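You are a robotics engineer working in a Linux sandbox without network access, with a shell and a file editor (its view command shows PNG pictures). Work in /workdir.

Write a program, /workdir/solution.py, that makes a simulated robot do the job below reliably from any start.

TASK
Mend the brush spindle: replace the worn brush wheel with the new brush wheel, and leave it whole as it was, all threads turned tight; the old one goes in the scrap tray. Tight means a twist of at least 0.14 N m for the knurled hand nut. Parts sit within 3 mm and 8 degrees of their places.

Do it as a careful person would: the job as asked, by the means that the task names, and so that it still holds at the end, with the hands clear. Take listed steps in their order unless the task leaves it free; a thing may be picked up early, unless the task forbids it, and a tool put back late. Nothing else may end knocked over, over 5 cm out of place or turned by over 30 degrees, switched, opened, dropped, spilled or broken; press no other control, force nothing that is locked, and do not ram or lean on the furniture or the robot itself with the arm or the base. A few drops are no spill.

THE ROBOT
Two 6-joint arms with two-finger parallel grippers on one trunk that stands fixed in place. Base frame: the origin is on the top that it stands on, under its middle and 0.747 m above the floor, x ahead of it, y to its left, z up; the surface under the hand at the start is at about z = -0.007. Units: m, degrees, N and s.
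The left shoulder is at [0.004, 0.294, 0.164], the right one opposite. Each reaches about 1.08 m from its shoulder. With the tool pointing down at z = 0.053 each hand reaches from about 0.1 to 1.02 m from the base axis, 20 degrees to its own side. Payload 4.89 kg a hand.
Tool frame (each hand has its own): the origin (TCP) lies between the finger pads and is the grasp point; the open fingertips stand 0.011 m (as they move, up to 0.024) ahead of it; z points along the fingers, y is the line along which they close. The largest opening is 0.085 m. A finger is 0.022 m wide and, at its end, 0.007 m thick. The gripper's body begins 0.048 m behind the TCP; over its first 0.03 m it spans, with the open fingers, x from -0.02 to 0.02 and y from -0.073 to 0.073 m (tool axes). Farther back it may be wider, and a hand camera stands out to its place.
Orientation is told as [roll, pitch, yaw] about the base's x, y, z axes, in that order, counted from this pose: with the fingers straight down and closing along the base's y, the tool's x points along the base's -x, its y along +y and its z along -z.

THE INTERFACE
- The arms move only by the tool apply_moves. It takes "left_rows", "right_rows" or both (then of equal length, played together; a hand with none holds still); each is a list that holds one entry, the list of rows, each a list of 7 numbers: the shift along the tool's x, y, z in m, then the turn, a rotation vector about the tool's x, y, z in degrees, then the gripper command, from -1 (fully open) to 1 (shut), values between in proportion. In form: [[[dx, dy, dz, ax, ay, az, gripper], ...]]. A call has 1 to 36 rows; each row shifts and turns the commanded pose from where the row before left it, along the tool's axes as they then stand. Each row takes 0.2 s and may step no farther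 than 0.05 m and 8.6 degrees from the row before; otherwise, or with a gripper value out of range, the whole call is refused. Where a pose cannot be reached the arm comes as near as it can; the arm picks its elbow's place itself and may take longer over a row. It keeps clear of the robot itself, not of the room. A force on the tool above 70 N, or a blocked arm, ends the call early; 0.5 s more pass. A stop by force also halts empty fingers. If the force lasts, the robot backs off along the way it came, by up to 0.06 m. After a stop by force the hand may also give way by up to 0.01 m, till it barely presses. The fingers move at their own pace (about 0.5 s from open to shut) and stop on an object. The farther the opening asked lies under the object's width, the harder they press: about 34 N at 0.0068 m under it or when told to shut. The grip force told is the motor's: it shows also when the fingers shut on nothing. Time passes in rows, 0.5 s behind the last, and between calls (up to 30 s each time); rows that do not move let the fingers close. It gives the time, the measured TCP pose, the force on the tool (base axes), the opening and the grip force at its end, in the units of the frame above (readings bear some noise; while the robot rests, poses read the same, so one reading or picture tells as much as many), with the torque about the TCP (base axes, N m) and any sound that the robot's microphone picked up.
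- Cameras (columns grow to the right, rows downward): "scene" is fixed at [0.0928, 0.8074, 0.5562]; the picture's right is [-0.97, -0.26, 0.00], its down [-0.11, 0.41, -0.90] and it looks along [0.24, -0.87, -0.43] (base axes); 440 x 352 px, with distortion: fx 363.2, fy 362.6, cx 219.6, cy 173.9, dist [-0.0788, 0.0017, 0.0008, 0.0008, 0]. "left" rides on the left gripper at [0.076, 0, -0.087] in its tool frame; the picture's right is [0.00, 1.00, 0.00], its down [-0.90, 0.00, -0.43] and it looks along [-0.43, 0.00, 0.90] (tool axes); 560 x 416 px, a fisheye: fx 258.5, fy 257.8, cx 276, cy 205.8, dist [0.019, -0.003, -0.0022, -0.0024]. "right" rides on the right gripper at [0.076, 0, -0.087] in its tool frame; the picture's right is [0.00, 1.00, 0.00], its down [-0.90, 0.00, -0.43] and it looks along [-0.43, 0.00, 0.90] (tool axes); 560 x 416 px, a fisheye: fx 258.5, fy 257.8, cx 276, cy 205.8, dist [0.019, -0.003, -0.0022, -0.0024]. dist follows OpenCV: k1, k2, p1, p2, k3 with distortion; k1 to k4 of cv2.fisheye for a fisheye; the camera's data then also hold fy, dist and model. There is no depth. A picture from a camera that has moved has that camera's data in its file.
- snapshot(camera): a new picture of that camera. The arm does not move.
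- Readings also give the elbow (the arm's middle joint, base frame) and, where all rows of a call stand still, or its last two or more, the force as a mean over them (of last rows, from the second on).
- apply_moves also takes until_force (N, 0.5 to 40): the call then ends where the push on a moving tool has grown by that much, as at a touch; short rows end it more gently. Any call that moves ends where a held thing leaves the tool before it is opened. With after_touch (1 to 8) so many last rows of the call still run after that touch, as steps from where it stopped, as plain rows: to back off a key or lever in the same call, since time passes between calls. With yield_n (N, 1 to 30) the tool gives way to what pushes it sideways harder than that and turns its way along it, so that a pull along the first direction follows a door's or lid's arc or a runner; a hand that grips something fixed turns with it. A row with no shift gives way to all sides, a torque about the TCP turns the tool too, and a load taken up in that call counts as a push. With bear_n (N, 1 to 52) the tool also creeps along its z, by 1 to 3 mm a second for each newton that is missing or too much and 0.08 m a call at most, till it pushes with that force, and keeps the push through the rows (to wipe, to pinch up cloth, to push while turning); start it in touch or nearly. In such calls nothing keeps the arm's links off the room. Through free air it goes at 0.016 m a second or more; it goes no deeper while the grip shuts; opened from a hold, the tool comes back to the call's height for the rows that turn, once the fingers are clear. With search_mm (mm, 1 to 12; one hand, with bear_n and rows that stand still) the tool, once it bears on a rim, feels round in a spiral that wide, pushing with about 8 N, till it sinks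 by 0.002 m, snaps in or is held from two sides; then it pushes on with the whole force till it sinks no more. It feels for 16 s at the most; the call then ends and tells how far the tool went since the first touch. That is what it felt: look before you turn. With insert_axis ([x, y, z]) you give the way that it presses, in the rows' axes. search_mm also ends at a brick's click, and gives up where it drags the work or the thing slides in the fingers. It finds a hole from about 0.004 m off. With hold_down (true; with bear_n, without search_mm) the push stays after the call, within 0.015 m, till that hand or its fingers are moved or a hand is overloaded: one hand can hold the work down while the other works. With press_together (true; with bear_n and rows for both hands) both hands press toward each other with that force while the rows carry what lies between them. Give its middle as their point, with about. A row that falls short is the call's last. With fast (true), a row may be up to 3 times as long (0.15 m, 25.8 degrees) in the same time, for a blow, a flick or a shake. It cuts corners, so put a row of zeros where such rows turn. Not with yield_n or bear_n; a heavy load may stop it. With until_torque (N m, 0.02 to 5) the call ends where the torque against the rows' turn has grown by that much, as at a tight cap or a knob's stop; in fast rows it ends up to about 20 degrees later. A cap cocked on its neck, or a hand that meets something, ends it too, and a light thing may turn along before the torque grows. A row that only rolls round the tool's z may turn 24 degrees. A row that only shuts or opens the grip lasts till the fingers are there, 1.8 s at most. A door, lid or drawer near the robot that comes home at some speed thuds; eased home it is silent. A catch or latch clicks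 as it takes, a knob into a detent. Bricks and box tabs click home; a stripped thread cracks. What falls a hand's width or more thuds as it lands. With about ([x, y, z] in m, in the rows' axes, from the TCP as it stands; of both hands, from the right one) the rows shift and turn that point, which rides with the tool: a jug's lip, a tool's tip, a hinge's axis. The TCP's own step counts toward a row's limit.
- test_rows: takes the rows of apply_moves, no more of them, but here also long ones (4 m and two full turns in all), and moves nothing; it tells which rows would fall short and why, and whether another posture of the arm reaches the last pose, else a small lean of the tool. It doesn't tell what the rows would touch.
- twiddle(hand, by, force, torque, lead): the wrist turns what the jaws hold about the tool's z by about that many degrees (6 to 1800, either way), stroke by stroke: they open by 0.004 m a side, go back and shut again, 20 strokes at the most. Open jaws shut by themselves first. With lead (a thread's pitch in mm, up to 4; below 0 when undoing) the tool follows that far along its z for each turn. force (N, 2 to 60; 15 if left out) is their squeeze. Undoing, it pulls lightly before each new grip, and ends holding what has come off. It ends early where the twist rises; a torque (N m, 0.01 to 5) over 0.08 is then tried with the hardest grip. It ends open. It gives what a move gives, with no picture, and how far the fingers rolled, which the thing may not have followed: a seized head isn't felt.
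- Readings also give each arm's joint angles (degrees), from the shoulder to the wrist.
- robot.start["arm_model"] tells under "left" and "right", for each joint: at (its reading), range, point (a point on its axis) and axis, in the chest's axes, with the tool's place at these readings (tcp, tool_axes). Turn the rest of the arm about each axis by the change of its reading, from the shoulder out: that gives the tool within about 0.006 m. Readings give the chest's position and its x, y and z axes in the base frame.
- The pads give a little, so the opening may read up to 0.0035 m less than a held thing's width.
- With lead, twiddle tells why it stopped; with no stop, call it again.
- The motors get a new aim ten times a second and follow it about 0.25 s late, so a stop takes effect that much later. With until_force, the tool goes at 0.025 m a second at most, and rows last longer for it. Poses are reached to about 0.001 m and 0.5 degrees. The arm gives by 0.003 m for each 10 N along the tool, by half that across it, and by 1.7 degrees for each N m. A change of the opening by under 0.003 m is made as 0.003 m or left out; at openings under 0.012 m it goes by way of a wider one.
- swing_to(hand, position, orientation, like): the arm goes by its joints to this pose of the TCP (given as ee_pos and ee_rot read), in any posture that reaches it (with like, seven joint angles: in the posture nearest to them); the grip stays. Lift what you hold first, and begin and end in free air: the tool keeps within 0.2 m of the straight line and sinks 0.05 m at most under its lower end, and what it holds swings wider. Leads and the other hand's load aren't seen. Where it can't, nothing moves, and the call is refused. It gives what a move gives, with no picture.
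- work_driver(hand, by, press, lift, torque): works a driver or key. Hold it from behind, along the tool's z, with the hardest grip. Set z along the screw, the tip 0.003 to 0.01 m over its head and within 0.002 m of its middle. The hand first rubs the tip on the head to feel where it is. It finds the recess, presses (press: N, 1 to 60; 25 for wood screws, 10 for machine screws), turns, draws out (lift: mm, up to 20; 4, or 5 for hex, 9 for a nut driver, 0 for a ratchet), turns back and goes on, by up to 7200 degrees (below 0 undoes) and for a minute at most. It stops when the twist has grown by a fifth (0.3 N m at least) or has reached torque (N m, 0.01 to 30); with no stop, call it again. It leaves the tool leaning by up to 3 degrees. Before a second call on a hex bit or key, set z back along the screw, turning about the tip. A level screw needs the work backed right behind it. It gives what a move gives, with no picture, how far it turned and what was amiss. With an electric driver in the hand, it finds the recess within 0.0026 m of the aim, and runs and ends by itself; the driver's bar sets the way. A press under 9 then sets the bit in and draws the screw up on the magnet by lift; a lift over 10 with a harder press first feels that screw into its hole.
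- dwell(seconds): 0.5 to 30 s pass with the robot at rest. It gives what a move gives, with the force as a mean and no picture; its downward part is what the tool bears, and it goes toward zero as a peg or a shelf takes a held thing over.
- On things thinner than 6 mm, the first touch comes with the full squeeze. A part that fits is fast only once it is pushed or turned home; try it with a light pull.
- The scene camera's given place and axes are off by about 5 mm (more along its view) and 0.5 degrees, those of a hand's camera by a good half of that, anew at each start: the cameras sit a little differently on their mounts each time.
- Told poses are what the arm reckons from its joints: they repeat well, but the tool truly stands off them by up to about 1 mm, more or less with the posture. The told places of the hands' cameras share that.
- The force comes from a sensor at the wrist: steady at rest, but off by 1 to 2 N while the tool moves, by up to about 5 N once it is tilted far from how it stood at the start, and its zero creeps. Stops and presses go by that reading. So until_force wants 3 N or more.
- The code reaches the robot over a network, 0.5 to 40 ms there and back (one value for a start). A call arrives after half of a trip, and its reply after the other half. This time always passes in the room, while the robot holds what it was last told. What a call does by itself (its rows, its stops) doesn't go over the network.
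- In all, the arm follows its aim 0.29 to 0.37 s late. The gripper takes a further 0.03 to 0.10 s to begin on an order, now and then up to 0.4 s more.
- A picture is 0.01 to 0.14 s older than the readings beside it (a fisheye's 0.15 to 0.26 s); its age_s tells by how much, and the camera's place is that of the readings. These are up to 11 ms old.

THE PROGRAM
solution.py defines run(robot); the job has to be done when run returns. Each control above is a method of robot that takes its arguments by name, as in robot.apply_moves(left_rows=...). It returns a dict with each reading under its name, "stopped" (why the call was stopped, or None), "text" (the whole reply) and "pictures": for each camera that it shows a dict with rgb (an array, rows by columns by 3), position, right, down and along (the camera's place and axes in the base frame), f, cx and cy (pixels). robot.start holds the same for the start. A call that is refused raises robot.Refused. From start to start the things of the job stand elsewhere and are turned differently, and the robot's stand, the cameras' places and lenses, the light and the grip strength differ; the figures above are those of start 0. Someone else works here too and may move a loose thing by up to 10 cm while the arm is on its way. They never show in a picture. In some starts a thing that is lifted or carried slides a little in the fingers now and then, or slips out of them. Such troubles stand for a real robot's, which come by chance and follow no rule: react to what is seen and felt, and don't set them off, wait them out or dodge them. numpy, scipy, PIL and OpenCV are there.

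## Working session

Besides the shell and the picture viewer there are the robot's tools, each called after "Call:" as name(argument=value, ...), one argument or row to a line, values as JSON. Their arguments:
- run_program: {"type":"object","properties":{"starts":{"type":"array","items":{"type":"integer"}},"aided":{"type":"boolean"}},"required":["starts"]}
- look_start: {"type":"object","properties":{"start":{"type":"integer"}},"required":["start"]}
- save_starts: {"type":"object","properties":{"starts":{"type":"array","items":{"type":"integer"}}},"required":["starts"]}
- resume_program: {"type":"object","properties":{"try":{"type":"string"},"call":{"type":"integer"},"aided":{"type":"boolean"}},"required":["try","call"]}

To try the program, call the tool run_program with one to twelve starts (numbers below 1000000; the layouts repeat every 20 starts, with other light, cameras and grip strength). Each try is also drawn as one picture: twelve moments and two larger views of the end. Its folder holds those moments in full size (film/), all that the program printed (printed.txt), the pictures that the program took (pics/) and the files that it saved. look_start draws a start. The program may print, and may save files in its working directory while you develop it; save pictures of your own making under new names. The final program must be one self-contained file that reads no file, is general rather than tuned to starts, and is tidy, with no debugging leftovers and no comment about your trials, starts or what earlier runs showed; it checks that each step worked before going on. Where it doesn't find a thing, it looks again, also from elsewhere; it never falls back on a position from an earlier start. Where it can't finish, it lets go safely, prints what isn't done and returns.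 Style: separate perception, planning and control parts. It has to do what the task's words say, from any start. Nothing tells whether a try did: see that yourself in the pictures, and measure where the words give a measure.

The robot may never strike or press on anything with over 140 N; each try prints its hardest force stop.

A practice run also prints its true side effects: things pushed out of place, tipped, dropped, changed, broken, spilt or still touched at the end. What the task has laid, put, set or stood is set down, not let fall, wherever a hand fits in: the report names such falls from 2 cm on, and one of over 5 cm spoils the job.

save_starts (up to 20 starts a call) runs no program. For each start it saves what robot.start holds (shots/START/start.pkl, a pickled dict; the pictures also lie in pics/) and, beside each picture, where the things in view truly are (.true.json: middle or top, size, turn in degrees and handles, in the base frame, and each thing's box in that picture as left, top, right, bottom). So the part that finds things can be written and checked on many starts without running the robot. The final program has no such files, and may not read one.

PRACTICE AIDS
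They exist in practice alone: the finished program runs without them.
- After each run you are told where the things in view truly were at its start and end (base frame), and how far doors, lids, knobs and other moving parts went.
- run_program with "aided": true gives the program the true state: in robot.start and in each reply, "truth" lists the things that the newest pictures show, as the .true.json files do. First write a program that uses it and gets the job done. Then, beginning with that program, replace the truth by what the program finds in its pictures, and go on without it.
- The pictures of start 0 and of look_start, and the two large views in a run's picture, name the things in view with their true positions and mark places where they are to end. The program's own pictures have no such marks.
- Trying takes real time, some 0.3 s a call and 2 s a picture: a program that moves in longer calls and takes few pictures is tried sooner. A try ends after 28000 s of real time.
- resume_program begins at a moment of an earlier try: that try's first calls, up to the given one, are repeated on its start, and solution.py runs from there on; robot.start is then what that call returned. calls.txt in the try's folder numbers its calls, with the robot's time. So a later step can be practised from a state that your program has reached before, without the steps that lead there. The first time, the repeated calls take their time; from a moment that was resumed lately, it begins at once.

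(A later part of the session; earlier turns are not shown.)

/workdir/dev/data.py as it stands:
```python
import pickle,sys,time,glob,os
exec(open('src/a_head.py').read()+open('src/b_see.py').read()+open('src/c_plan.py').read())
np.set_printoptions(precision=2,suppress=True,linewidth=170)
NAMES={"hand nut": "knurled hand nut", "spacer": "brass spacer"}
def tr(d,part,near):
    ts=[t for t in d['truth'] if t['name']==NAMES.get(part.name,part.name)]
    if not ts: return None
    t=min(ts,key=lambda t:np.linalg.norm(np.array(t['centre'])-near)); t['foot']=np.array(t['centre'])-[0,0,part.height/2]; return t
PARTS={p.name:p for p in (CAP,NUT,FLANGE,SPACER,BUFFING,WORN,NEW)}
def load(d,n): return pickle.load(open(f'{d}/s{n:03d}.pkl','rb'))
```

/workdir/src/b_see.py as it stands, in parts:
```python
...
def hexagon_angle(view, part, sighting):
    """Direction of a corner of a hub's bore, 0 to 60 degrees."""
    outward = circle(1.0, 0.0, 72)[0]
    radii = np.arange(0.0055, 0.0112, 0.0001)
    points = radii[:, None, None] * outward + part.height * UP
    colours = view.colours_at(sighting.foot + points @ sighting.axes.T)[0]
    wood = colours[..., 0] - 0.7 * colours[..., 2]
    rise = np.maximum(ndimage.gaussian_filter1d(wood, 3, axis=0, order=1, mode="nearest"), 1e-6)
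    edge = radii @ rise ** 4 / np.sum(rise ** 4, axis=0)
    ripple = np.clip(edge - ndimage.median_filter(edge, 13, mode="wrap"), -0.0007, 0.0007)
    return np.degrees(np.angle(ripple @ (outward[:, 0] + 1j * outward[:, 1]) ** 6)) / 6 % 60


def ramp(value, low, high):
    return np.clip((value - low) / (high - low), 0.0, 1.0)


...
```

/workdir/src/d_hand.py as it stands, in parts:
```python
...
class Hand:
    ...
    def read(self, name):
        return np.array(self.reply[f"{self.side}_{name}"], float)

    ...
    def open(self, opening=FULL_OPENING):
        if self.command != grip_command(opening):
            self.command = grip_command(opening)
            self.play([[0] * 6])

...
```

```bash
cd /workdir && python3 - <<'E'
s=open('src/b_see.py').read()
a=s.index("    wood = colours[..., 0] - 0.7"); b=s.index("    ripple = np.clip")
s=s[:a]+'''    face = ndimage.median_filter(colours[-10:].mean(axis=0), (13, 1), mode="wrap")
    unlike = np.linalg.norm(colours - face, axis=-1) / np.linalg.norm(face, axis=-1)
    edge = np.maximum.accumulate(ramp(unlike, 0.1, 0.22)[::-1]).sum(axis=0) * 0.0001
'''+s[b:]
s=s.replace("radii = np.arange(0.0055, 0.0112, 0.0001)","radii = np.arange(0.0065, 0.012, 0.0001)")
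open('src/b_see.py','w').write(s)
E
python3 dev/t6.py "
for name in ('spacer','clamp flange','hand nut','buffing wheel','new brush wheel'):
  part=PARTS[name]; radii=np.arange(0.003,part.radius+0.001 if not part.keyed else 0.021,0.0001); G=[0,0]
  sil=replace(part,rims=(),profile=((part.width/2,0.0152 if part.keyed else 0.0008),(part.width/2,part.height-0.0008))) if part is not NUT else part
  for ctx,v,c,H,yaw in items[name]:
    if ctx not in('table',): continue
    x=fit_part(v,sil,c,LEVEL,0.002); o=circle(1,0,72)[0]
    col=v.colours_at(x.foot+radii[:,None,None]*o@H.T+part.height*UP)[0]; g=np.linalg.norm(col[4:]-col[:-4],axis=-1)
    G[0]+=g[:,o[:,0]<-.3].mean(1); G[1]+=g[:,o[:,0]>.3].mean(1)
  for g in G: print(name,[(round(float(radii[i+2])*1000,1),int(g[i])) for i in range(3,len(g)-3) if g[i]==g[i-3:i+4].max() and g[i]>0.15*g.max()])
hub=dict(rims=(),profile=((0.0191,0.0152),(0.0191,0.0242),(0.0184,0.025)))
J=[('new brush wheel',replace(NEW,**hub)),('worn brush wheel',replace(WORN,**hub)),('buffing wheel',replace(BUFFING,**hub))]"
```

```text
spacer [(8.8, 221), (15.3, 201)]
spacer [(7.5, 255), (9.3, 113), (14.5, 126)]
clamp flange [(8.6, 248), (22.1, 234)]
clamp flange [(7.5, 302), (9.4, 101), (21.7, 164)]
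hand nut [(5.8, 37), (17.9, 40)]
hand nut [(5.0, 52), (16.0, 76)]
buffing wheel [(7.9, 257), (19.2, 121)]
buffing wheel [(6.6, 209), (18.8, 84)]
new brush wheel [(7.5, 447), (19.0, 467)]
new brush wheel [(7.2, 388), (18.9, 472)]
new brush wheel () ((0.0191, 0.0152), (0.0191, 0.0242), (0.0184, 0.025))
   hold_pin  11 x -0.01±0.48 y -0.07±0.27 sup 1.00 min 0.98 z  -0.6±0.3 hex 1.2 max 5.2
   hold_tab  12 x -0.06±0.50 y  0.04±0.37 sup 0.99 min 0.95 z  -0.4±0.6 hex 0.6 max 6.3
   table     13 x  0.02±0.44 y -0.01±0.46 sup 0.99 min 0.86 z  -0.8±0.9 hex -0.1 max 2.7
worn brush wheel () ((0.0191, 0.0152), (0.0191, 0.0242), (0.0184, 0.025))
   hold_sp   12 x  0.03±0.29 y -0.09±0.51 sup 0.71 min 0.68 z   0.1±0.9 hex -0.1 max 14.0
   spindle   12 x  0.06±0.15 y  0.06±0.28 sup 0.90 min 0.86 z  -0.2±0.7 hex 2.2 max 5.8
buffing wheel () ((0.0191, 0.0152), (0.0191, 0.0242), (0.0184, 0.025))
   hold_pin   7 x -0.30±0.50 y -0.21±0.46 sup 0.93 min 0.86 z   0.9±0.4 hex 0.5 max 7.5
   hold_sp   13 x -0.39±0.26 y -0.18±0.52 sup 0.86 min 0.80 z   1.0±0.2 hex -0.3 max 12.3
   hold_tab   8 x -0.16±0.46 y  0.04±0.46 sup 0.92 min 0.76 z   1.0±0.4 hex 0.3 max 6.4
   spindle   13 x -0.06±0.16 y -0.22±0.35 sup 0.86 min 0.79 z   0.6±0.5 hex 1.5 max 4.8
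   table      8 x  0.15±0.46 y -0.03±0.48 sup 0.89 min 0.81 z   0.2±0.4 hex 0.4 max 3.5
```

```bash
cd /workdir && ls && ls runs | tail -30 && wc -l src/*.py && cat src/a_head.py src/b_see.py
```

```text
dev
pics
runs
shots
solution.py
src
start0
v
009_start16
009_start17
009_start18
009_start19
009_start3
009_start5
010_start1
010_start11
011_start10
011_start12
011_start15
011_start17
011_start2
011_start3
011_start4
011_start5
011_start6
011_start7
011_start8
011_start9
012_start15
013_start15
014_start15
015_start15
016_start15
017_start15
018_start15
019_start15
020_start15
tmp
  110 src/a_head.py
  372 src/b_see.py
  203 src/c_plan.py
  121 src/d_hand.py
  367 src/e_job.py
   56 src/z_dev.py
 1229 total
"""Replace the worn brush wheel on the brush spindle.

The left hand takes off the end cap, the hand nut, the flange, the buffing wheel and the
spacer and parks them on the table, lays the worn wheel in the scrap tray, and builds the
stack up again with the new wheel. The right arm only moves out of the way.

Lengths are in metres, angles in degrees, places in the base frame unless told otherwise.
The place of a part is the middle of its underside, called its foot.
"""
from dataclasses import astuple, dataclass, replace
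from functools import partial
from itertools import combinations, islice

import cv2
import numpy as np
from scipy import ndimage
from scipy.optimize import least_squares
from scipy.spatial.distance import cdist
from scipy.spatial.transform import Rotation

# =======================================================================================
# The parts and the hand
# =======================================================================================


@dataclass(frozen=True)
class Part:
    name: str
    radius: float          # outermost radius
    height: float
    seat: float            # height of its foot above the table when it is on the spindle
    width: float           # opening of the jaws that hold it
    tips: float            # height of the fingertips above its foot when it is held
    rims: tuple = ()       # (radius, height) of the circles that show on its upper face
    profile: tuple = ()    # (radius, height) of the circles that make its silhouette
    keyed: bool = False    # a wheel: hexagonal bore, held by its hub


CAP = Part("end cap", 0.0103, 0.016, 0.1677, 0.0197, 0.0012,
           profile=((0.0099, 0.0003), (0.0102, 0.0100), (0.0088, 0.0130), (0.0060, 0.0151),
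                    (0.0020, 0.0160)))
NUT = Part("hand nut", 0.0175, 0.014, 0.1505, 0.0342, 0.0022,
           profile=((0.0168, 0.0005), (0.0168, 0.0135)))
FLANGE = Part("clamp flange", 0.0227, 0.009, 0.1408, 0.0448, 0.0010,
              rims=((0.0224, 0.009), (0.0090, 0.009)))
SPACER = Part("spacer", 0.0155, 0.011, 0.1049, 0.0303, 0.0026,
              rims=((0.0152, 0.011), (0.0088, 0.011)))
BUFFING = Part("buffing wheel", 0.0455, 0.025, 0.1158, 0.0385, 0.0162,
               rims=((0.0194, 0.025),), keyed=True)
WORN = replace(BUFFING, name="worn brush wheel", seat=0.0799)
NEW = replace(WORN, name="new brush wheel")

PIN_TOP = 0.1757           # heights above the table
SHAFT_TOP = 0.144          # where the hexagonal shaft ends
THREAD_TOP = 0.1597        # foot of the nut where its thread starts
PITCH = 0.0015
HEX_RADIUS = 0.0083        # middle of a hub to the flats of its bore, at the upper face
STAND_RADIUS = 0.097
STAND_PLATE = 0.016
TRAY_SIDE = 0.14
TRAY_FLOOR = 0.004
TRAY_RIM = 0.022

FULL_OPENING = 0.085
UP = np.array([0.0, 0.0, 1.0])
LEVEL = np.eye(3)[:2]
FINGERS_DOWN = np.diag([-1.0, 1.0, -1.0])


class Trouble(Exception):
    """A step did not work."""


def turn(vector):
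    return Rotation.from_rotvec(np.asarray(vector, float), degrees=True).as_matrix()


def turn_between(first, second):
    """Rotation vector, in the first's axes, that leads from one orientation to another."""
    return Rotation.from_matrix(first.T @ second).as_rotvec(degrees=True)


def attitude(yaw=0.0, lean=0.0, roll=0.0):
    """Tool axes as columns. A positive lean brings the camera over the fingertips."""
    return Rotation.from_euler("xyz", [roll, lean, yaw], degrees=True).as_matrix() @ FINGERS_DOWN


def wrap(angle, period=360.0):
    return (angle + period / 2) % period - period / 2


def unit(vectors):
    return vectors / np.maximum(np.linalg.norm(vectors, axis=-1, keepdims=True), 1e-12)


def at_height(place, z):
    return np.array([place[0], place[1], z], float)


def apart(first, second):
    """Level distance between two places."""
    return float(np.hypot(first[0] - second[0], first[1] - second[1]))


def fingertip_reach(opening):
    """How far the fingertips stand ahead of the TCP."""
    return float(np.interp(opening, [0.0, 0.02, 0.03, 0.04, 0.05, 0.06, 0.085],
                           [0.0237, 0.0240, 0.0233, 0.0224, 0.0207, 0.0186, 0.0106]))


# =======================================================================================
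# Perception
# =======================================================================================


class View:
    """A picture of the hand's fisheye camera, with a correction for the camera's mount."""

    def __init__(self, picture, mount=np.zeros(6)):
        self.picture = picture
        self.rgb = cv2.GaussianBlur(np.asarray(picture["rgb"], np.float32), (0, 0), 0.7)
        self.focal = np.array([picture["f"], picture.get("fy", picture["f"])])
        self.middle = np.array([picture["cx"], picture["cy"]])
        self.dist = np.asarray(picture["dist"], float)
        self.remount(mount)
        self.mat_level, self.mat_green = self._mat_colour()

    def _mat_colour(self):
        """Brightness and greenness of the table's mat, the yardstick for other colours."""
        colours = self.rgb[:int(self.middle[1]):4, ::4].reshape(-1, 3)
        red, green, blue = np.log(colours + 6.0).T
        mat = (green > red + 0.05) & (green > blue) & (colours[:, 1] > 40)
        if mat.sum() < 100:
            return 120.0, 0.2
        return np.median(colours[mat].mean(axis=1)), np.median((green - (red + blue) / 2)[mat])

    def remount(self, mount):
        """The mount's error is a shift and a rotation vector in the camera's axes."""
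        told = np.column_stack([self.picture[key] for key in ("right", "down", "along")])
        self.position = np.asarray(self.picture["position"]) + told @ mount[:3]
        self.axes = told @ turn(mount[3:])

    def _bend(self, angle):
        return angle * (1 + sum(k * angle ** (2 * i + 2) for i, k in enumerate(self.dist)))

    def project(self, points):
        local = (np.asarray(points) - self.position) @ self.axes
        off_axis = np.maximum(np.linalg.norm(local[..., :2], axis=-1, keepdims=True), 1e-9)
        angle = np.minimum(np.arctan2(off_axis, local[..., 2:]), 1.4)
        return self.middle + self.focal * local[..., :2] / off_axis * self._bend(angle)

    def ray(self, pixel):
        offset = (np.asarray(pixel) - self.middle) / self.focal
        angles = np.linspace(0, 1.4, 281)
        angle = np.interp(np.linalg.norm(offset), self._bend(angles), angles)
        return self.axes @ np.append(unit(offset) * np.sin(angle), np.cos(angle))

    def sample(self, pixels):
        flat = np.asarray(pixels, np.float32).reshape(-1, pixels.shape[-2], 2)
        colours = cv2.remap(self.rgb, flat, None, cv2.INTER_LINEAR,
                            borderMode=cv2.BORDER_REPLICATE)
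        return colours.reshape(pixels.shape[:-1] + (3,))

    def shows(self, pixels):
        """Which pixels lie inside the lens's circle and clear of the open fingers."""
        across, down = np.moveaxis((pixels - self.middle) / self.focal, -1, 0)
        between_fingers = (np.abs(across) < 0.26) & (down < 0.48)
        return ((np.hypot(across, down) < 1.03) & (pixels[..., 1] > 1)
                & ((down < 0.09) | between_fingers))

    def colours_at(self, points):
        pixels = self.project(points)
        return self.sample(pixels), self.shows(pixels)


def circle(radius, height, count):
    """Points and tangents of a circle round a part's axis."""
    angle = np.linspace(0, 2 * np.pi, count, endpoint=False)
    cos, sin = np.cos(angle), np.sin(angle)
    return (np.column_stack([radius * cos, radius * sin, np.full(count, height)]),
            np.column_stack([-sin, cos, np.zeros(count)]))


def edge_normals(view, points, tangents):
    pixels = view.project(points)
    along = unit(view.project(points + 1e-4 * tangents) - pixels)
    return pixels, np.stack([-along[..., 1], along[..., 0]], axis=-1)


def visible_edges(view, part, foot, axes, count=72):
    """Points and tangents, in the part's own axes, of the edges that the view should show."""
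    edges = [circle(*rim, count if i == 0 else count // 2) for i, rim in enumerate(part.rims)]
    if part.profile:
        rings = np.array([circle(*ring, count)[0] for ring in part.profile])
        tangents = circle(1.0, 0.0, count)[1]
        pixels, normals = edge_normals(view, foot + rings @ axes.T, tangents @ axes.T)
        outermost = np.argmax(np.sum(pixels * normals[0], axis=-1), axis=0)
        edges.append((rings[outermost, np.arange(count)], tangents))
    return np.vstack([e[0] for e in edges]), np.vstack([e[1] for e in edges])


def edge_strength(view, pixels, normals):
    """Change of colour across the pixels, scaled so that dark parts count like bright ones."""
    outer, inner = view.sample(pixels + 0.8 * normals), view.sample(pixels - 0.8 * normals)
    level = np.sqrt(np.mean(outer + inner, axis=-1) / 2 + 15)
    return np.linalg.norm(outer - inner, axis=-1), level


def best_shift(view, pixels, normals, reach):
    """The shift in pixels that lays an outline best on the picture's edges."""
    steps = np.arange(-reach, reach + 0.5)
    shifts = np.stack(np.meshgrid(steps, steps), axis=-1).reshape(-1, 2)
    change, level = edge_strength(view, pixels + shifts[:, None], normals)
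    return shifts[np.argmax(np.tanh(change / level / 3.0).mean(axis=1))]


def nearest_edges(view, pixels, normals, reach):
    """Distance along each normal to the strongest edge nearby, and a weight for it."""
    steps = np.arange(-reach - 0.25, reach + 0.3, 0.25)
    change, level = edge_strength(view, pixels + steps[:, None, None] * normals, normals)
    inner = change[1:-1]
    peaks = np.where((inner >= change[:-2]) & (inner >= change[2:]), inner, 0.0)
    best = np.argmax(peaks * np.exp(-0.5 * (steps[1:-1, None] / reach) ** 2), axis=0)
    columns = np.arange(len(pixels))
    contrast = peaks[best, columns] / level[best + 1, columns]
    return steps[best + 1], np.clip(contrast - 0.4, 0.0, 1.0)


@dataclass
class Sighting:
    foot: np.ndarray
    axes: np.ndarray
    support: float         # share of the outline that lies on edges of the picture


def fit_part(view, part, foot, shifts, reach, axes=np.eye(3), hinge=None, keep=None):
    """Fit a part's outline to the picture, searching `reach` metres round `foot`.

    It may move along the directions `shifts` and tip about the direction `hinge`.
    `keep` picks, from the outline's offsets from the foot, those that nothing hides.
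    """
    shifts = np.asarray(shifts, float)
    top = np.array([0.0, 0.0, part.height])

    def pose(state):
        tipped = axes if hinge is None else turn(hinge * state[-1]) @ axes
        return foot + state[:len(shifts)] @ shifts / 1000 + (axes - tipped) @ top, tipped

    def outline(state):
        place, tipped = pose(state)
        points, tangents = visible_edges(view, part, place, tipped)
        if keep is not None:
            kept = keep(points @ tipped.T)
            points, tangents = points[kept], tangents[kept]
        return (points, *edge_normals(view, place + points @ tipped.T, tangents @ tipped.T))

    def misfit(state, points, targets, normals, weights):
        place, tipped = pose(state)
        gaps = np.sum((view.project(place + points @ tipped.T) - targets) * normals, axis=1)
        return np.append(gaps * weights, 0.02 * state)

    state = np.zeros(len(shifts) + (hinge is not None))
    points, pixels, normals = outline(state)
    pixel_reach = min(60, round(reach * view.focal[0] / np.linalg.norm(foot - view.position)))
    pixels = pixels + best_shift(view, pixels, normals, pixel_reach)
    state = least_squares(misfit, state, args=(points, pixels, normals, 1.0)).x
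    for window in (3.0, 2.0, 1.5):
        gaps, weights = nearest_edges(view, pixels, normals, window)
        state = least_squares(misfit, state, loss="cauchy", f_scale=0.6,
                              args=(points, pixels + gaps[:, None] * normals, normals, weights)).x
        points, pixels, normals = outline(state)
    gaps, weights = nearest_edges(view, pixels, normals, 2.5)
    return Sighting(*pose(state), float(np.mean(weights * (np.abs(gaps) <= 1.0))))


def hexagon_angle(view, part, sighting):
    """Direction of a corner of a hub's bore, 0 to 60 degrees."""
    outward = circle(1.0, 0.0, 72)[0]
    radii = np.arange(0.0065, 0.012, 0.0001)
    points = radii[:, None, None] * outward + part.height * UP
    colours = view.colours_at(sighting.foot + points @ sighting.axes.T)[0]
    face = ndimage.median_filter(colours[-10:].mean(axis=0), (13, 1), mode="wrap")
    unlike = np.linalg.norm(colours - face, axis=-1) / np.linalg.norm(face, axis=-1)
    edge = np.maximum.accumulate(ramp(unlike, 0.1, 0.22)[::-1]).sum(axis=0) * 0.0001
    ripple = np.clip(edge - ndimage.median_filter(edge, 13, mode="wrap"), -0.0007, 0.0007)
    return np.degrees(np.angle(ripple @ (outward[:, 0] + 1j * outward[:, 1]) ** 6)) / 6 % 60


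def ramp(value, low, high):
    return np.clip((value - low) / (high - low), 0.0, 1.0)


def tint(view, colours, name):
    """How well colours, 0 to 1, match a named surface."""
    red, green, blue = np.moveaxis(np.log(colours + 6.0), -1, 0)
    warm, yellow = red - green, green - blue
    greenness = (yellow - warm) / 2
    light = colours.mean(axis=-1) / view.mat_level
    mat = ramp(greenness / view.mat_green, 0.3, 0.55) * ramp(warm, 0.02, -0.04)
    grey = (1 - mat) * ramp(warm, 0.35, 0.22) * ramp(yellow, 0.45, 0.3)
    return {
        "mat": mat * ramp(light, 0.3, 0.4),
        "red": ramp(warm, 0.3, 0.55) * ramp(yellow, 0.45, 0.25),
        "rust": ramp(warm, 0.25, 0.45) * ramp(yellow, 0.1, 0.3),
        "wood": ramp(warm + yellow, 0.15, 0.3) * ramp(warm, 0.7, 0.5) * ramp(warm, -0.03, 0.03),
        "brass": ramp(yellow, 0.3, 0.55) * ramp(warm, 0.65, 0.5) * ramp(warm, -0.08, 0.0),
        "pale": grey * ramp(light, 0.45, 0.7),
        "dark": (1 - mat * ramp(light, 0.2, 0.35)) * ramp(warm, 0.35, 0.22) * ramp(light, 0.9, 0.65),
        "grey": grey,
    }[name]


# Rings by which a part is known from above: inner and outer radius, height above its foot,
# surface, and whether that surface is wanted (1) or counts against it (below 0).
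LOOKS = {
    CAP: ((0.0, 0.009, 0.010, "red", 1), (0.014, 0.020, 0.010, "red", -1)),
    NUT: ((0.007, 0.016, 0.012, "dark", 1), (0.022, 0.028, 0.008, "dark", -0.9)),
    FLANGE: ((0.011, 0.021, 0.009, "pale", 1), (0.026, 0.032, 0.007, "pale", -1)),
    SPACER: ((0.009, 0.015, 0.011, "brass", 1), (0.020, 0.026, 0.008, "brass", -1)),
    BUFFING: ((0.024, 0.043, 0.015, "pale", 1), (0.011, 0.018, 0.025, "wood", 1),
              (0.051, 0.058, 0.010, "pale", -0.7)),
    WORN: ((0.024, 0.043, 0.015, "grey", 1), (0.011, 0.018, 0.025, "wood", 1),
           (0.024, 0.043, 0.015, "pale", -0.8)),
    NEW: ((0.024, 0.043, 0.015, "rust", 1), (0.011, 0.018, 0.025, "wood", 1),
          (0.051, 0.058, 0.010, "rust", -0.5)),
}
WORK_LOW, WORK_HIGH = np.array([-0.05, -0.5]), np.array([0.85, 0.75])


class Grid:
    """Square cells on a level plane."""

    def __init__(self, low, high, step):
        self.step = step
        axes = [np.arange(a, b, step) for a, b in zip(low, high)]
        self.xy = np.stack(np.meshgrid(*axes, indexing="ij"), axis=-1)

    @classmethod
    def around(cls, place, reach, step):
        return cls(place[:2] - reach, place[:2] + reach, step)

    def distance(self, place):
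        return np.linalg.norm(self.xy - place[:2], axis=-1)

    def tint(self, view, z, name):
        """The match of each cell with a surface, and which cells the view shows."""
        colours, shown = view.colours_at(np.dstack([self.xy, np.full(self.xy.shape[:2], z)]))
        return (tint(view, colours, name) * shown).astype(np.float32), shown

    def mean_under(self, values, reach, shape):
        """Mean of the values under a shape, given by a test of x and y, laid on each cell."""
        cells = int(reach / self.step) + 1
        kernel = shape(*np.mgrid[-cells:cells + 1, -cells:cells + 1] * self.step)
        return cv2.filter2D(values, -1, kernel / kernel.sum(), borderType=cv2.BORDER_CONSTANT)

    def peaks(self, score, least, count):
        tops = (score == ndimage.maximum_filter(score, int(0.03 / self.step))) & (score > least)
        found = []
        for index in np.argsort(-score[tops]):
            place = self.xy[tops][index]
            if len(found) < count and all(apart(place, other) > 0.015 for _, other in found):
                near = (self.distance(place) < 0.012) & (score > 0.9 * score[tops][index])
                found.append((float(score[tops][index]), self.xy[near].mean(axis=0)))
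        return found


def spot_part(view, part, z, grid, count=1):
    """Likely places of a part with its foot at height z, as (score, foot), best first."""
    score = 1.0
    for inner, outer, height, name, wanted in LOOKS[part]:
        share = grid.mean_under(grid.tint(view, z + height, name)[0], outer,
                                lambda x, y: (np.hypot(x, y) >= inner) & (np.hypot(x, y) <= outer))
        score = score * (share if wanted > 0 else 1 + wanted * share)
    return [(value, at_height(place, z)) for value, place in grid.peaks(score, 0.2, count)]


def locate_part(view, part, foot, reach, shifts=LEVEL):
    """A part that stands upright within reach of `foot`, known by colour and outline, or None."""
    grid = Grid.around(foot, reach + part.radius + 0.015, 0.001)
    for _, place in spot_part(view, part, foot[2], grid, 3):
        if apart(place, foot) < reach:
            seen = fit_part(view, part, place, shifts, 0.004)
            if seen.support > 0.55:
                return seen
    return None


def likely_places(views, part, table):
    """Places on the table where the views agree that a part lies, best first."""
    grid = Grid(WORK_LOW, WORK_HIGH, 0.0025)
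    spots = [spot for view in views for spot in spot_part(view, part, table, grid, 5)]
    votes = [(sum(score for score, other in spots if apart(foot, other) < 0.012), foot)
             for _, foot in spots]
    return [foot for vote, foot in sorted(votes, key=lambda v: -v[0]) if vote > 0.6]


def find_spindle(views):
    """Foot of the end cap: the red knob on a pale wheel on which the sight lines agree."""
    rough = CAP.seat
    grid = Grid(WORK_LOW, WORK_HIGH, 0.002)
    lines = [(view, unit(foot + 0.01 * UP - view.position))
             for view in views for _, foot in spot_part(view, CAP, rough, grid, 4)]
    wheel = circle(0.036, BUFFING.seat + 0.015 - CAP.seat - 0.01, 24)[0]
    best, found = 0.9, None
    for pair in combinations(lines, 2):
        if np.linalg.norm(np.cross(pair[0][1], pair[1][1])) < 0.1:
            continue
        across = [np.eye(3) - np.outer(ray, ray) for _, ray in pair]
        point = np.linalg.solve(sum(across), sum(a @ v.position for a, (v, _) in zip(across, pair)))
        if abs(point[2] - 0.01 - rough) > 0.04:
            continue
        score = sum(tint(view, view.colours_at(point + wheel)[0], "pale").mean()
                    for view, ray in lines
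                    if np.linalg.norm(np.cross(ray, point - view.position)) < 0.006)
        if score > best:
            best, found = score, point - 0.01 * UP
    return found


def find_tray(views, table):
    """Middle of the scrap tray's floor and the direction of a side, or None."""
    grid = Grid(WORK_LOW, WORK_HIGH, 0.003)
    orange = np.max([grid.tint(view, table + 0.015, "rust")[0] for view in views], axis=0)
    half = TRAY_SIDE / 2
    best, found = 0.4, None
    for yaw in range(0, 90, 5):
        cos, sin = np.cos(np.radians(yaw)), np.sin(np.radians(yaw))

        def frame(middle, width):
            return grid.mean_under(orange, 0.125, lambda x, y: np.abs(np.maximum(
                np.abs(x * cos + y * sin), np.abs(y * cos - x * sin)) - middle) < width / 2)

        for score, place in grid.peaks(frame(half - 0.009, 0.018) - frame(half + 0.008, 0.014),
                                       best, 1):
            best, found = score, (at_height(place, table + TRAY_FLOOR), yaw)
    return found


def bare_table(views, table):
    """A grid, and the cells of it in which some view shows the table's mat."""
    grid = Grid(WORK_LOW, WORK_HIGH, 0.005)
    bare = np.max([grid.tint(view, table, "mat")[0] for view in views], axis=0) > 0.5
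    labels, _ = ndimage.label(ndimage.binary_opening(ndimage.median_filter(bare, 3)))
    sizes = np.bincount(labels.ravel(), minlength=2)
    return grid, labels == 1 + np.argmax(sizes[1:])


def calibrate(views, foot, height_known=False):
    """The error of the camera's mount and the end cap's foot, from views all round it."""
    freedom = np.array([0.001, 0.001, 0.0 if height_known else 0.001])
    spread = np.array([0.005] * 3 + [0.6] * 3)
    mount = np.zeros(6)
    middle = 0.008 * UP
    for by_outline in (False, True):
        sights = []
        for view in views:
            view.remount(mount)
            if by_outline:
                across = np.linalg.svd((foot - view.position)[None])[2][1:]
                seen = locate_part(view, CAP, foot, 0.008, across)
                places = [seen.foot] if seen else []
            else:
                places = [p for _, p in spot_part(view, CAP, foot[2], Grid.around(foot, 0.06, 0.001))]
            sights += [(view, view.project(place + middle)) for place in places]
        if len(sights) < 5:
            raise Trouble("the end cap was not seen from enough sides")

        def misses(state):
            rows = [0.3 * state[:6]]
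            for view, pixel in sights:
                view.remount(state[:6] * spread)
                aim = foot + middle + state[6:] * freedom - view.position
                rows.append(np.cross(view.ray(pixel), aim) / 0.0003)
            return np.concatenate(rows)

        result = least_squares(misses, np.zeros(9), loss="soft_l1")
        mount, foot = result.x[:6] * spread, foot + result.x[6:] * freedom
    if np.median(np.linalg.norm(result.fun[6:].reshape(-1, 3), axis=1)) > 2.0:
        raise Trouble("the views of the end cap do not agree")
    return mount, foot
```

```bash
cd /workdir && cat src/c_plan.py src/d_hand.py
```

```text
# =======================================================================================
# Planning
# =======================================================================================

SHOULDER = np.array([0.06, 0.42, 0.164])       # on the left arm's first axis
WRIST_OFFSET = 0.134
ROLL_LIMIT = 165.0
RIGHT_PARK = np.array([0.30, -0.22, 0.66])
# The robot's own fixed parts as columns: x, y, radius and top.
BODY = ((0.06, 0.42, 0.075, 0.25), (0.02, 0.0, 0.08, 1.2),
        (0.06, -0.42, 0.075, 0.25), (0.025, -0.285, 0.075, 0.7))
WHEEL_LEAN = 30.0          # lets the pin pass the palm when a wheel goes far down the shaft
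ROOMY = 0.03               # more clearance than this is of no further use


@dataclass(frozen=True)
class Pose:
    tcp: np.ndarray
    yaw: float = 0.0
    lean: float = 0.0

    @property
    def axes(self):
        return attitude(self.yaw, self.lean)

    def shifted(self, shift):
        return replace(self, tcp=self.tcp + shift)

    def at(self, z):
        return replace(self, tcp=at_height(self.tcp, z))

    def toward(self, other, share):
        return Pose(*(a + share * (b - a) for a, b in zip(astuple(self), astuple(other))))

    def wrist(self):
        """The wrist's three joints, the last one's angle, and their room from the upper arm."""
        axes = self.axes
        centre = self.tcp - 0.242 * axes[:, 2]
        out = centre - SHOULDER
        heading = (np.arctan2(out[1], out[0])
                   + np.arcsin(min(1.0, WRIST_OFFSET / apart(centre, SHOULDER))))
        ahead = np.array([np.cos(heading), np.sin(heading), 0.0])
        side = np.cross(UP, ahead)
        link = unit(np.cross(axes[:, 2], side))
        middle = centre - 0.1 * link
        roll = np.degrees(np.arctan2(-link @ axes[:, 1], -link @ axes[:, 0]))
        room = min((point - SHOULDER) @ ahead for point in (middle, self.tcp)) - 0.125
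        reach_left = 0.80 - np.linalg.norm(middle + 0.127 * side - SHOULDER)
        return np.array([centre, middle, middle + 0.127 * side]), roll, min(room, reach_left)

    def unwound(self):
        """The same pose with the yaw that keeps the last joint inside its range."""
        joints, roll, _ = self.wrist()
        side = joints[2] - joints[1]
        natural = roll + np.degrees(np.arctan2(-side[0], side[1]))
        return replace(self, yaw=natural + wrap(self.yaw - natural))

    def rolled_to(self, roll):
        """The upright pose at this place in which the last joint stands at the given angle."""
        upright = Pose(self.tcp).unwound()
        return replace(upright, yaw=upright.yaw + roll - upright.wrist()[1])

    def balls(self, opening):
        """The hand and wrist as balls: x, y, z and radius."""
        half = opening / 2
        hand = np.array([(0, side * y, z, radius) for side in (-1, 1) for y, z, radius in
                         ((half + 0.004, 0.011, 0.012), (half + 0.011, -0.018, 0.018),
                          (0.046, -0.058, 0.028))]
                        + [(0, 0, -0.09, 0.04), (0, 0, -0.16, 0.045), (0.076, 0, -0.1, 0.028)])
        hand[:, :3] = self.tcp + hand[:, :3] @ self.axes.T
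        return np.vstack([hand, np.column_stack([self.wrist()[0], np.full(3, 0.058)])])


@dataclass(frozen=True)
class Hold:
    """How a part sits between the fingers."""
    part: Part
    foot: np.ndarray       # in the tool's frame
    lean: float            # lean of the hand at which the part is upright
    corner: float = 0.0    # direction of a corner of its bore, counted from the hand's yaw

    @classmethod
    def planned(cls, part, lean=0.0):
        sin, cos = np.sin(np.radians(lean)), np.cos(np.radians(lean))
        tcp = np.array([0.0102 * sin, 0.0,
                        part.tips + fingertip_reach(part.width) * cos + 0.011 * abs(sin)])
        return cls(part, -attitude(0.0, lean).T @ tcp, lean)

    def pose(self, foot, yaw):
        """The hand's pose with the part upright at `foot`."""
        return Pose(foot - attitude(yaw, self.lean) @ self.foot, yaw, self.lean)

    def foot_at(self, pose):
        return pose.tcp + pose.axes @ self.foot


class Bench:
    """What stands where, and the poses and ways that this leaves free."""

    def __init__(self, spindle):
        self.spindle = spindle                 # where its axis meets the table
        self.stack = [WORN, SPACER, BUFFING, FLANGE, NUT, CAP]
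        self.loose = {}                        # feet of the parts that lie about
        self.tray = None
        self.clutter = np.empty((0, 4))
        self.bare = np.empty((0, 2))

    @property
    def table(self):
        return self.spindle[2]

    def seat(self, part):
        return self.spindle + part.seat * UP

    def map_clutter(self, grid, bare):
        """Whatever hides the mat and is no part of the job is taken to be steep and tall."""
        for x, y, radius, _ in self.things():
            bare = bare | (grid.distance(np.array([x, y])) < radius + 0.012)
        depth = ndimage.distance_transform_edt(~bare) * grid.step
        cells = np.dstack([grid.xy, np.full(depth.shape, 0.005),
                           self.table + np.minimum(0.27, 3.5 * depth)])[::3, ::3]
        self.clutter = cells[~bare[::3, ::3]]
        self.bare = grid.xy[::4, ::4][bare[::4, ::4]]

    def things(self, ignored=()):
        """The things of the job as columns. "spindle", "tray" and parts can be ignored."""
        columns = [(*foot[:2], part.radius, foot[2] + part.height)
                   for part, foot in self.loose.items() if part not in ignored]
        if "spindle" not in ignored:
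            tiers = [(STAND_RADIUS, STAND_PLATE), (WORN.radius, WORN.seat), (0.01, PIN_TOP)]
            tiers += [(part.radius, part.seat + part.height) for part in self.stack]
            columns += [(*self.spindle[:2], radius, self.table + top) for radius, top in tiers]
        if self.tray is not None and "tray" not in ignored:
            middle, yaw = self.tray
            offsets = [(x, y, 0.0) for x in (-0.05, 0.0, 0.05) for y in (-0.05, 0.0, 0.05)]
            columns += [(*(middle + turn(yaw * UP) @ offset)[:2], 0.028, self.table + TRAY_RIM)
                        for offset in offsets]
        return np.reshape(columns, (-1, 4))

    def clearance(self, pose, opening, hold=None, ignored=()):
        """Least distance of the hand, and of what it holds, from anything else."""
        balls = pose.balls(opening)
        if hold is not None:
            rim = hold.foot_at(pose) + circle(hold.part.radius - 0.008, 0.008, 8)[0]
            balls = np.vstack([balls, np.column_stack([rim, np.full(8, 0.008)])])
        columns = np.vstack([BODY, self.clutter, self.things(ignored)])
        beside = cdist(balls[:, :2], columns[:, :2]) - columns[:, 2]
        above = balls[:, 2:3] - columns[:, 3]
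        gaps = np.hypot(np.maximum(beside, 0), np.maximum(above, 0)) - balls[:, 3:]
        sunk = np.minimum(gaps.min(axis=1), 0.0).sum()
        return min(gaps.min() + sunk, pose.wrist()[2], ROOMY)

    def grips(self, hold, foot, liked, yaws=range(-180, 180, 15), ignored=()):
        """Poses that have a held part upright at `foot`, as (clearance, pose), best first."""
        poses = [hold.pose(foot, yaw).unwound() for yaw in yaws]
        rated = [(self.clearance(pose, hold.part.width + 0.02, None, (hold.part, *ignored)), pose)
                 for pose in poses if abs(pose.wrist()[1]) < ROLL_LIMIT - 15]
        return sorted(rated, key=lambda r: 4e-5 * abs(wrap(r[1].yaw - liked)) - r[0])

    def parking_places(self, hold, liked):
        """Poses for setting a part down with room all round, nearest to the spindle first."""
        columns = np.vstack([BODY, self.clutter, self.things()])
        room = (cdist(self.bare, columns[:, :2]) - columns[:, 2]).min(axis=1) - hold.part.radius
        way = np.linalg.norm(self.bare - self.spindle[:2], axis=1)
        out = np.linalg.norm(self.bare - SHOULDER[:2], axis=1)
        fit = (room > 0.045) & (way > 0.15) & (out > 0.32) & (out < 0.72)
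        for place in self.bare[fit][np.argsort(way[fit])]:
            clearance, pose = self.grips(hold, at_height(place, self.table), liked,
                                         liked + np.arange(0, 360, 45))[0]
            if clearance > 0.025:
                yield pose

    def route(self, start, goal, opening, hold=None):
        """Poses that lead up, across and down to the goal, as low as is clear of everything."""
        lowest = max(start.tcp[2], goal.tcp[2])
        middle = start.toward(goal, 0.5)
        away = unit(at_height(middle.tcp - SHOULDER, 0.0))
        wide = middle.shifted(away * max(0.0, 0.4 - apart(middle.tcp, SHOULDER)))
        detours = ([], [wide], [replace(start, tcp=wide.tcp), replace(goal, tcp=wide.tcp)])
        best, chosen = -np.inf, None
        for rise in np.arange(0.0, max(0.01, self.table + 0.36 - lowest), 0.03):
            for detour in detours:
                stops = [pose.at(lowest + rise) for pose in (start, *detour, goal)]
                ends = min(stops[0].wrist()[2], stops[-1].wrist()[2], 0.012) - 0.001
                clearance = min(self.clearance(a.toward(b, share), opening, hold)
                                for a, b in zip(stops, stops[1:])
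                                for share in np.linspace(0, 1, 3 + int(apart(a.tcp, b.tcp) / 0.025
                                                                       + abs(a.yaw - b.yaw) / 25)))
                if clearance >= ends:
                    return stops + [goal]
                if clearance > best + 0.002:
                    best, chosen = clearance, stops
        return chosen + [goal]


LOOKOUTS = ((0.36, 0.36, 0.44), (0.33, 0.18, 0.44), (0.30, 0.02, 0.40))
FURTHER_LOOKOUTS = ((0.48, -0.02, 0.36), (0.50, 0.20, 0.42), (0.48, 0.48, 0.42))
# Poses round the end cap's top from which the camera's mount is measured: shift, yaw, lean.
MOUNT_VIEWS = (((0.0, 0.0, 0.11), 0, 0), ((0.0, 0.0, 0.04), -90, 0), ((0.04, 0.06, 0.04), 0, 0),
               ((0.04, -0.06, 0.04), 0, 0), ((0.01, 0.0, 0.04), 0, 30), ((0.0, 0.0, 0.04), 90, 0),
               ((0.0, 0.0, 0.04), 0, 0))


# =======================================================================================
# Control: the hand
# =======================================================================================

MOST_ROWS = 36
ROW_TURN = 8.4
ROW_ROLL = 23.9


def grip_command(opening):
    return float(np.clip(1 - 2 * opening / FULL_OPENING, -1, 1))


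class Hand:
    """One arm, moved by poses in the base frame."""

    def __init__(self, robot, side):
        self.robot, self.side = robot, side
        self.reply = robot.start
        self.command = grip_command(self.opening)
        self.mount = np.zeros(6)

    def read(self, name):
        return np.array(self.reply[f"{self.side}_{name}"], float)

    @property
    def opening(self):
        return float(self.read("opening"))

    @property
    def axes(self):
        return attitude(*self.read("ee_rot")[::-1])

    @property
    def pose(self):
        _, lean, yaw = self.read("ee_rot")
        joints = self.read("joint angles")
        natural = joints[-1] - joints[0]
        return Pose(self.read("ee_pos"), natural + wrap(yaw - natural), lean)

    def rows_through(self, poses, step=0.04, angle=ROW_TURN):
        """Rows that lead from the measured pose through the given ones."""
        rows, last = [], self.pose
        tcp, axes = last.tcp, self.axes
        for pose in poses:
            swing = np.hypot(pose.yaw - last.yaw, pose.lean - last.lean)
            way = np.linalg.norm(pose.tcp - last.tcp)
            if way < 1e-4 and swing < 0.05 and pose is not poses[-1]:
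                continue
            count = int(max(way / step, swing / (angle - 0.3))) + 1
            for index in range(1, count + 1):
                next_pose = last.toward(pose, index / count)
                vector = turn_between(axes, next_pose.axes)
                vector *= min(1.0, angle / max(np.linalg.norm(vector), 1e-9))
                rows.append([*(axes.T @ (next_pose.tcp - tcp)), *vector])
                tcp, axes = next_pose.tcp, axes @ turn(vector)
            last = pose
        return rows

    def _argument(self, rows):
        return {f"{self.side}_rows": [[[*map(float, row), self.command] for row in rows]]}

    def play(self, rows, **limits):
        """Run the rows; True if something stopped them."""
        for first in range(0, len(rows), MOST_ROWS):
            self.reply = self.robot.apply_moves(**self._argument(rows[first:first + MOST_ROWS]),
                                                **limits)
            if self.reply["stopped"]:
                return True
        return False

    def can_follow(self, poses):
        rows = self.rows_through(poses, step=0.2, angle=45.0)
        return "fall short" not in self.robot.test_rows(**self._argument(rows))["text"]

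    def move(self, *poses):
        """Go through free air."""
        if self.play(self.rows_through(poses)):
            raise Trouble(f"the arm was stopped ({self.reply['stopped']})")
        if np.linalg.norm(self.pose.tcp - poses[-1].tcp) > 0.012:
            raise Trouble("the arm fell short of its goal")

    def settle(self, pose):
        """Take out what error a long move has left."""
        for _ in range(3):
            if (apart(self.pose.tcp, pose.tcp) < 0.0003
                    and np.linalg.norm(turn_between(self.axes, pose.axes)) < 0.4):
                return
            self.move(pose)

    def feel(self, pose, force, step=0.005):
        """Go slowly toward a pose; True if a push of `force` was met on the way."""
        return self.play(self.rows_through([pose], step), until_force=force)

    def roll(self, angle, advance=0.0, **limits):
        """Turn about the tool's axis, clockwise from above if positive; True if stopped."""
        count = int(abs(angle) / ROW_ROLL) + 1
        return self.play([[0, 0, advance / count, 0, 0, angle / count]] * count, **limits)

    def open(self, opening=FULL_OPENING):
        if self.command != grip_command(opening):
            self.command = grip_command(opening)
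            self.play([[0] * 6])

    def shut_on(self, part):
        self.open(0.0)
        if not self.holds(part):
            raise Trouble(f"the fingers did not close on the {part.name}")

    def holds(self, part):
        return self.command == 1.0 and abs(self.opening - part.width) < 0.003

    def rest(self):
        self.reply = self.robot.dwell(seconds=0.5)

    def look(self):
        """A picture, taken once the arm has come to rest."""
        self.rest()
        return View(self.robot.snapshot(camera=self.side)["pictures"][self.side], self.mount)
```

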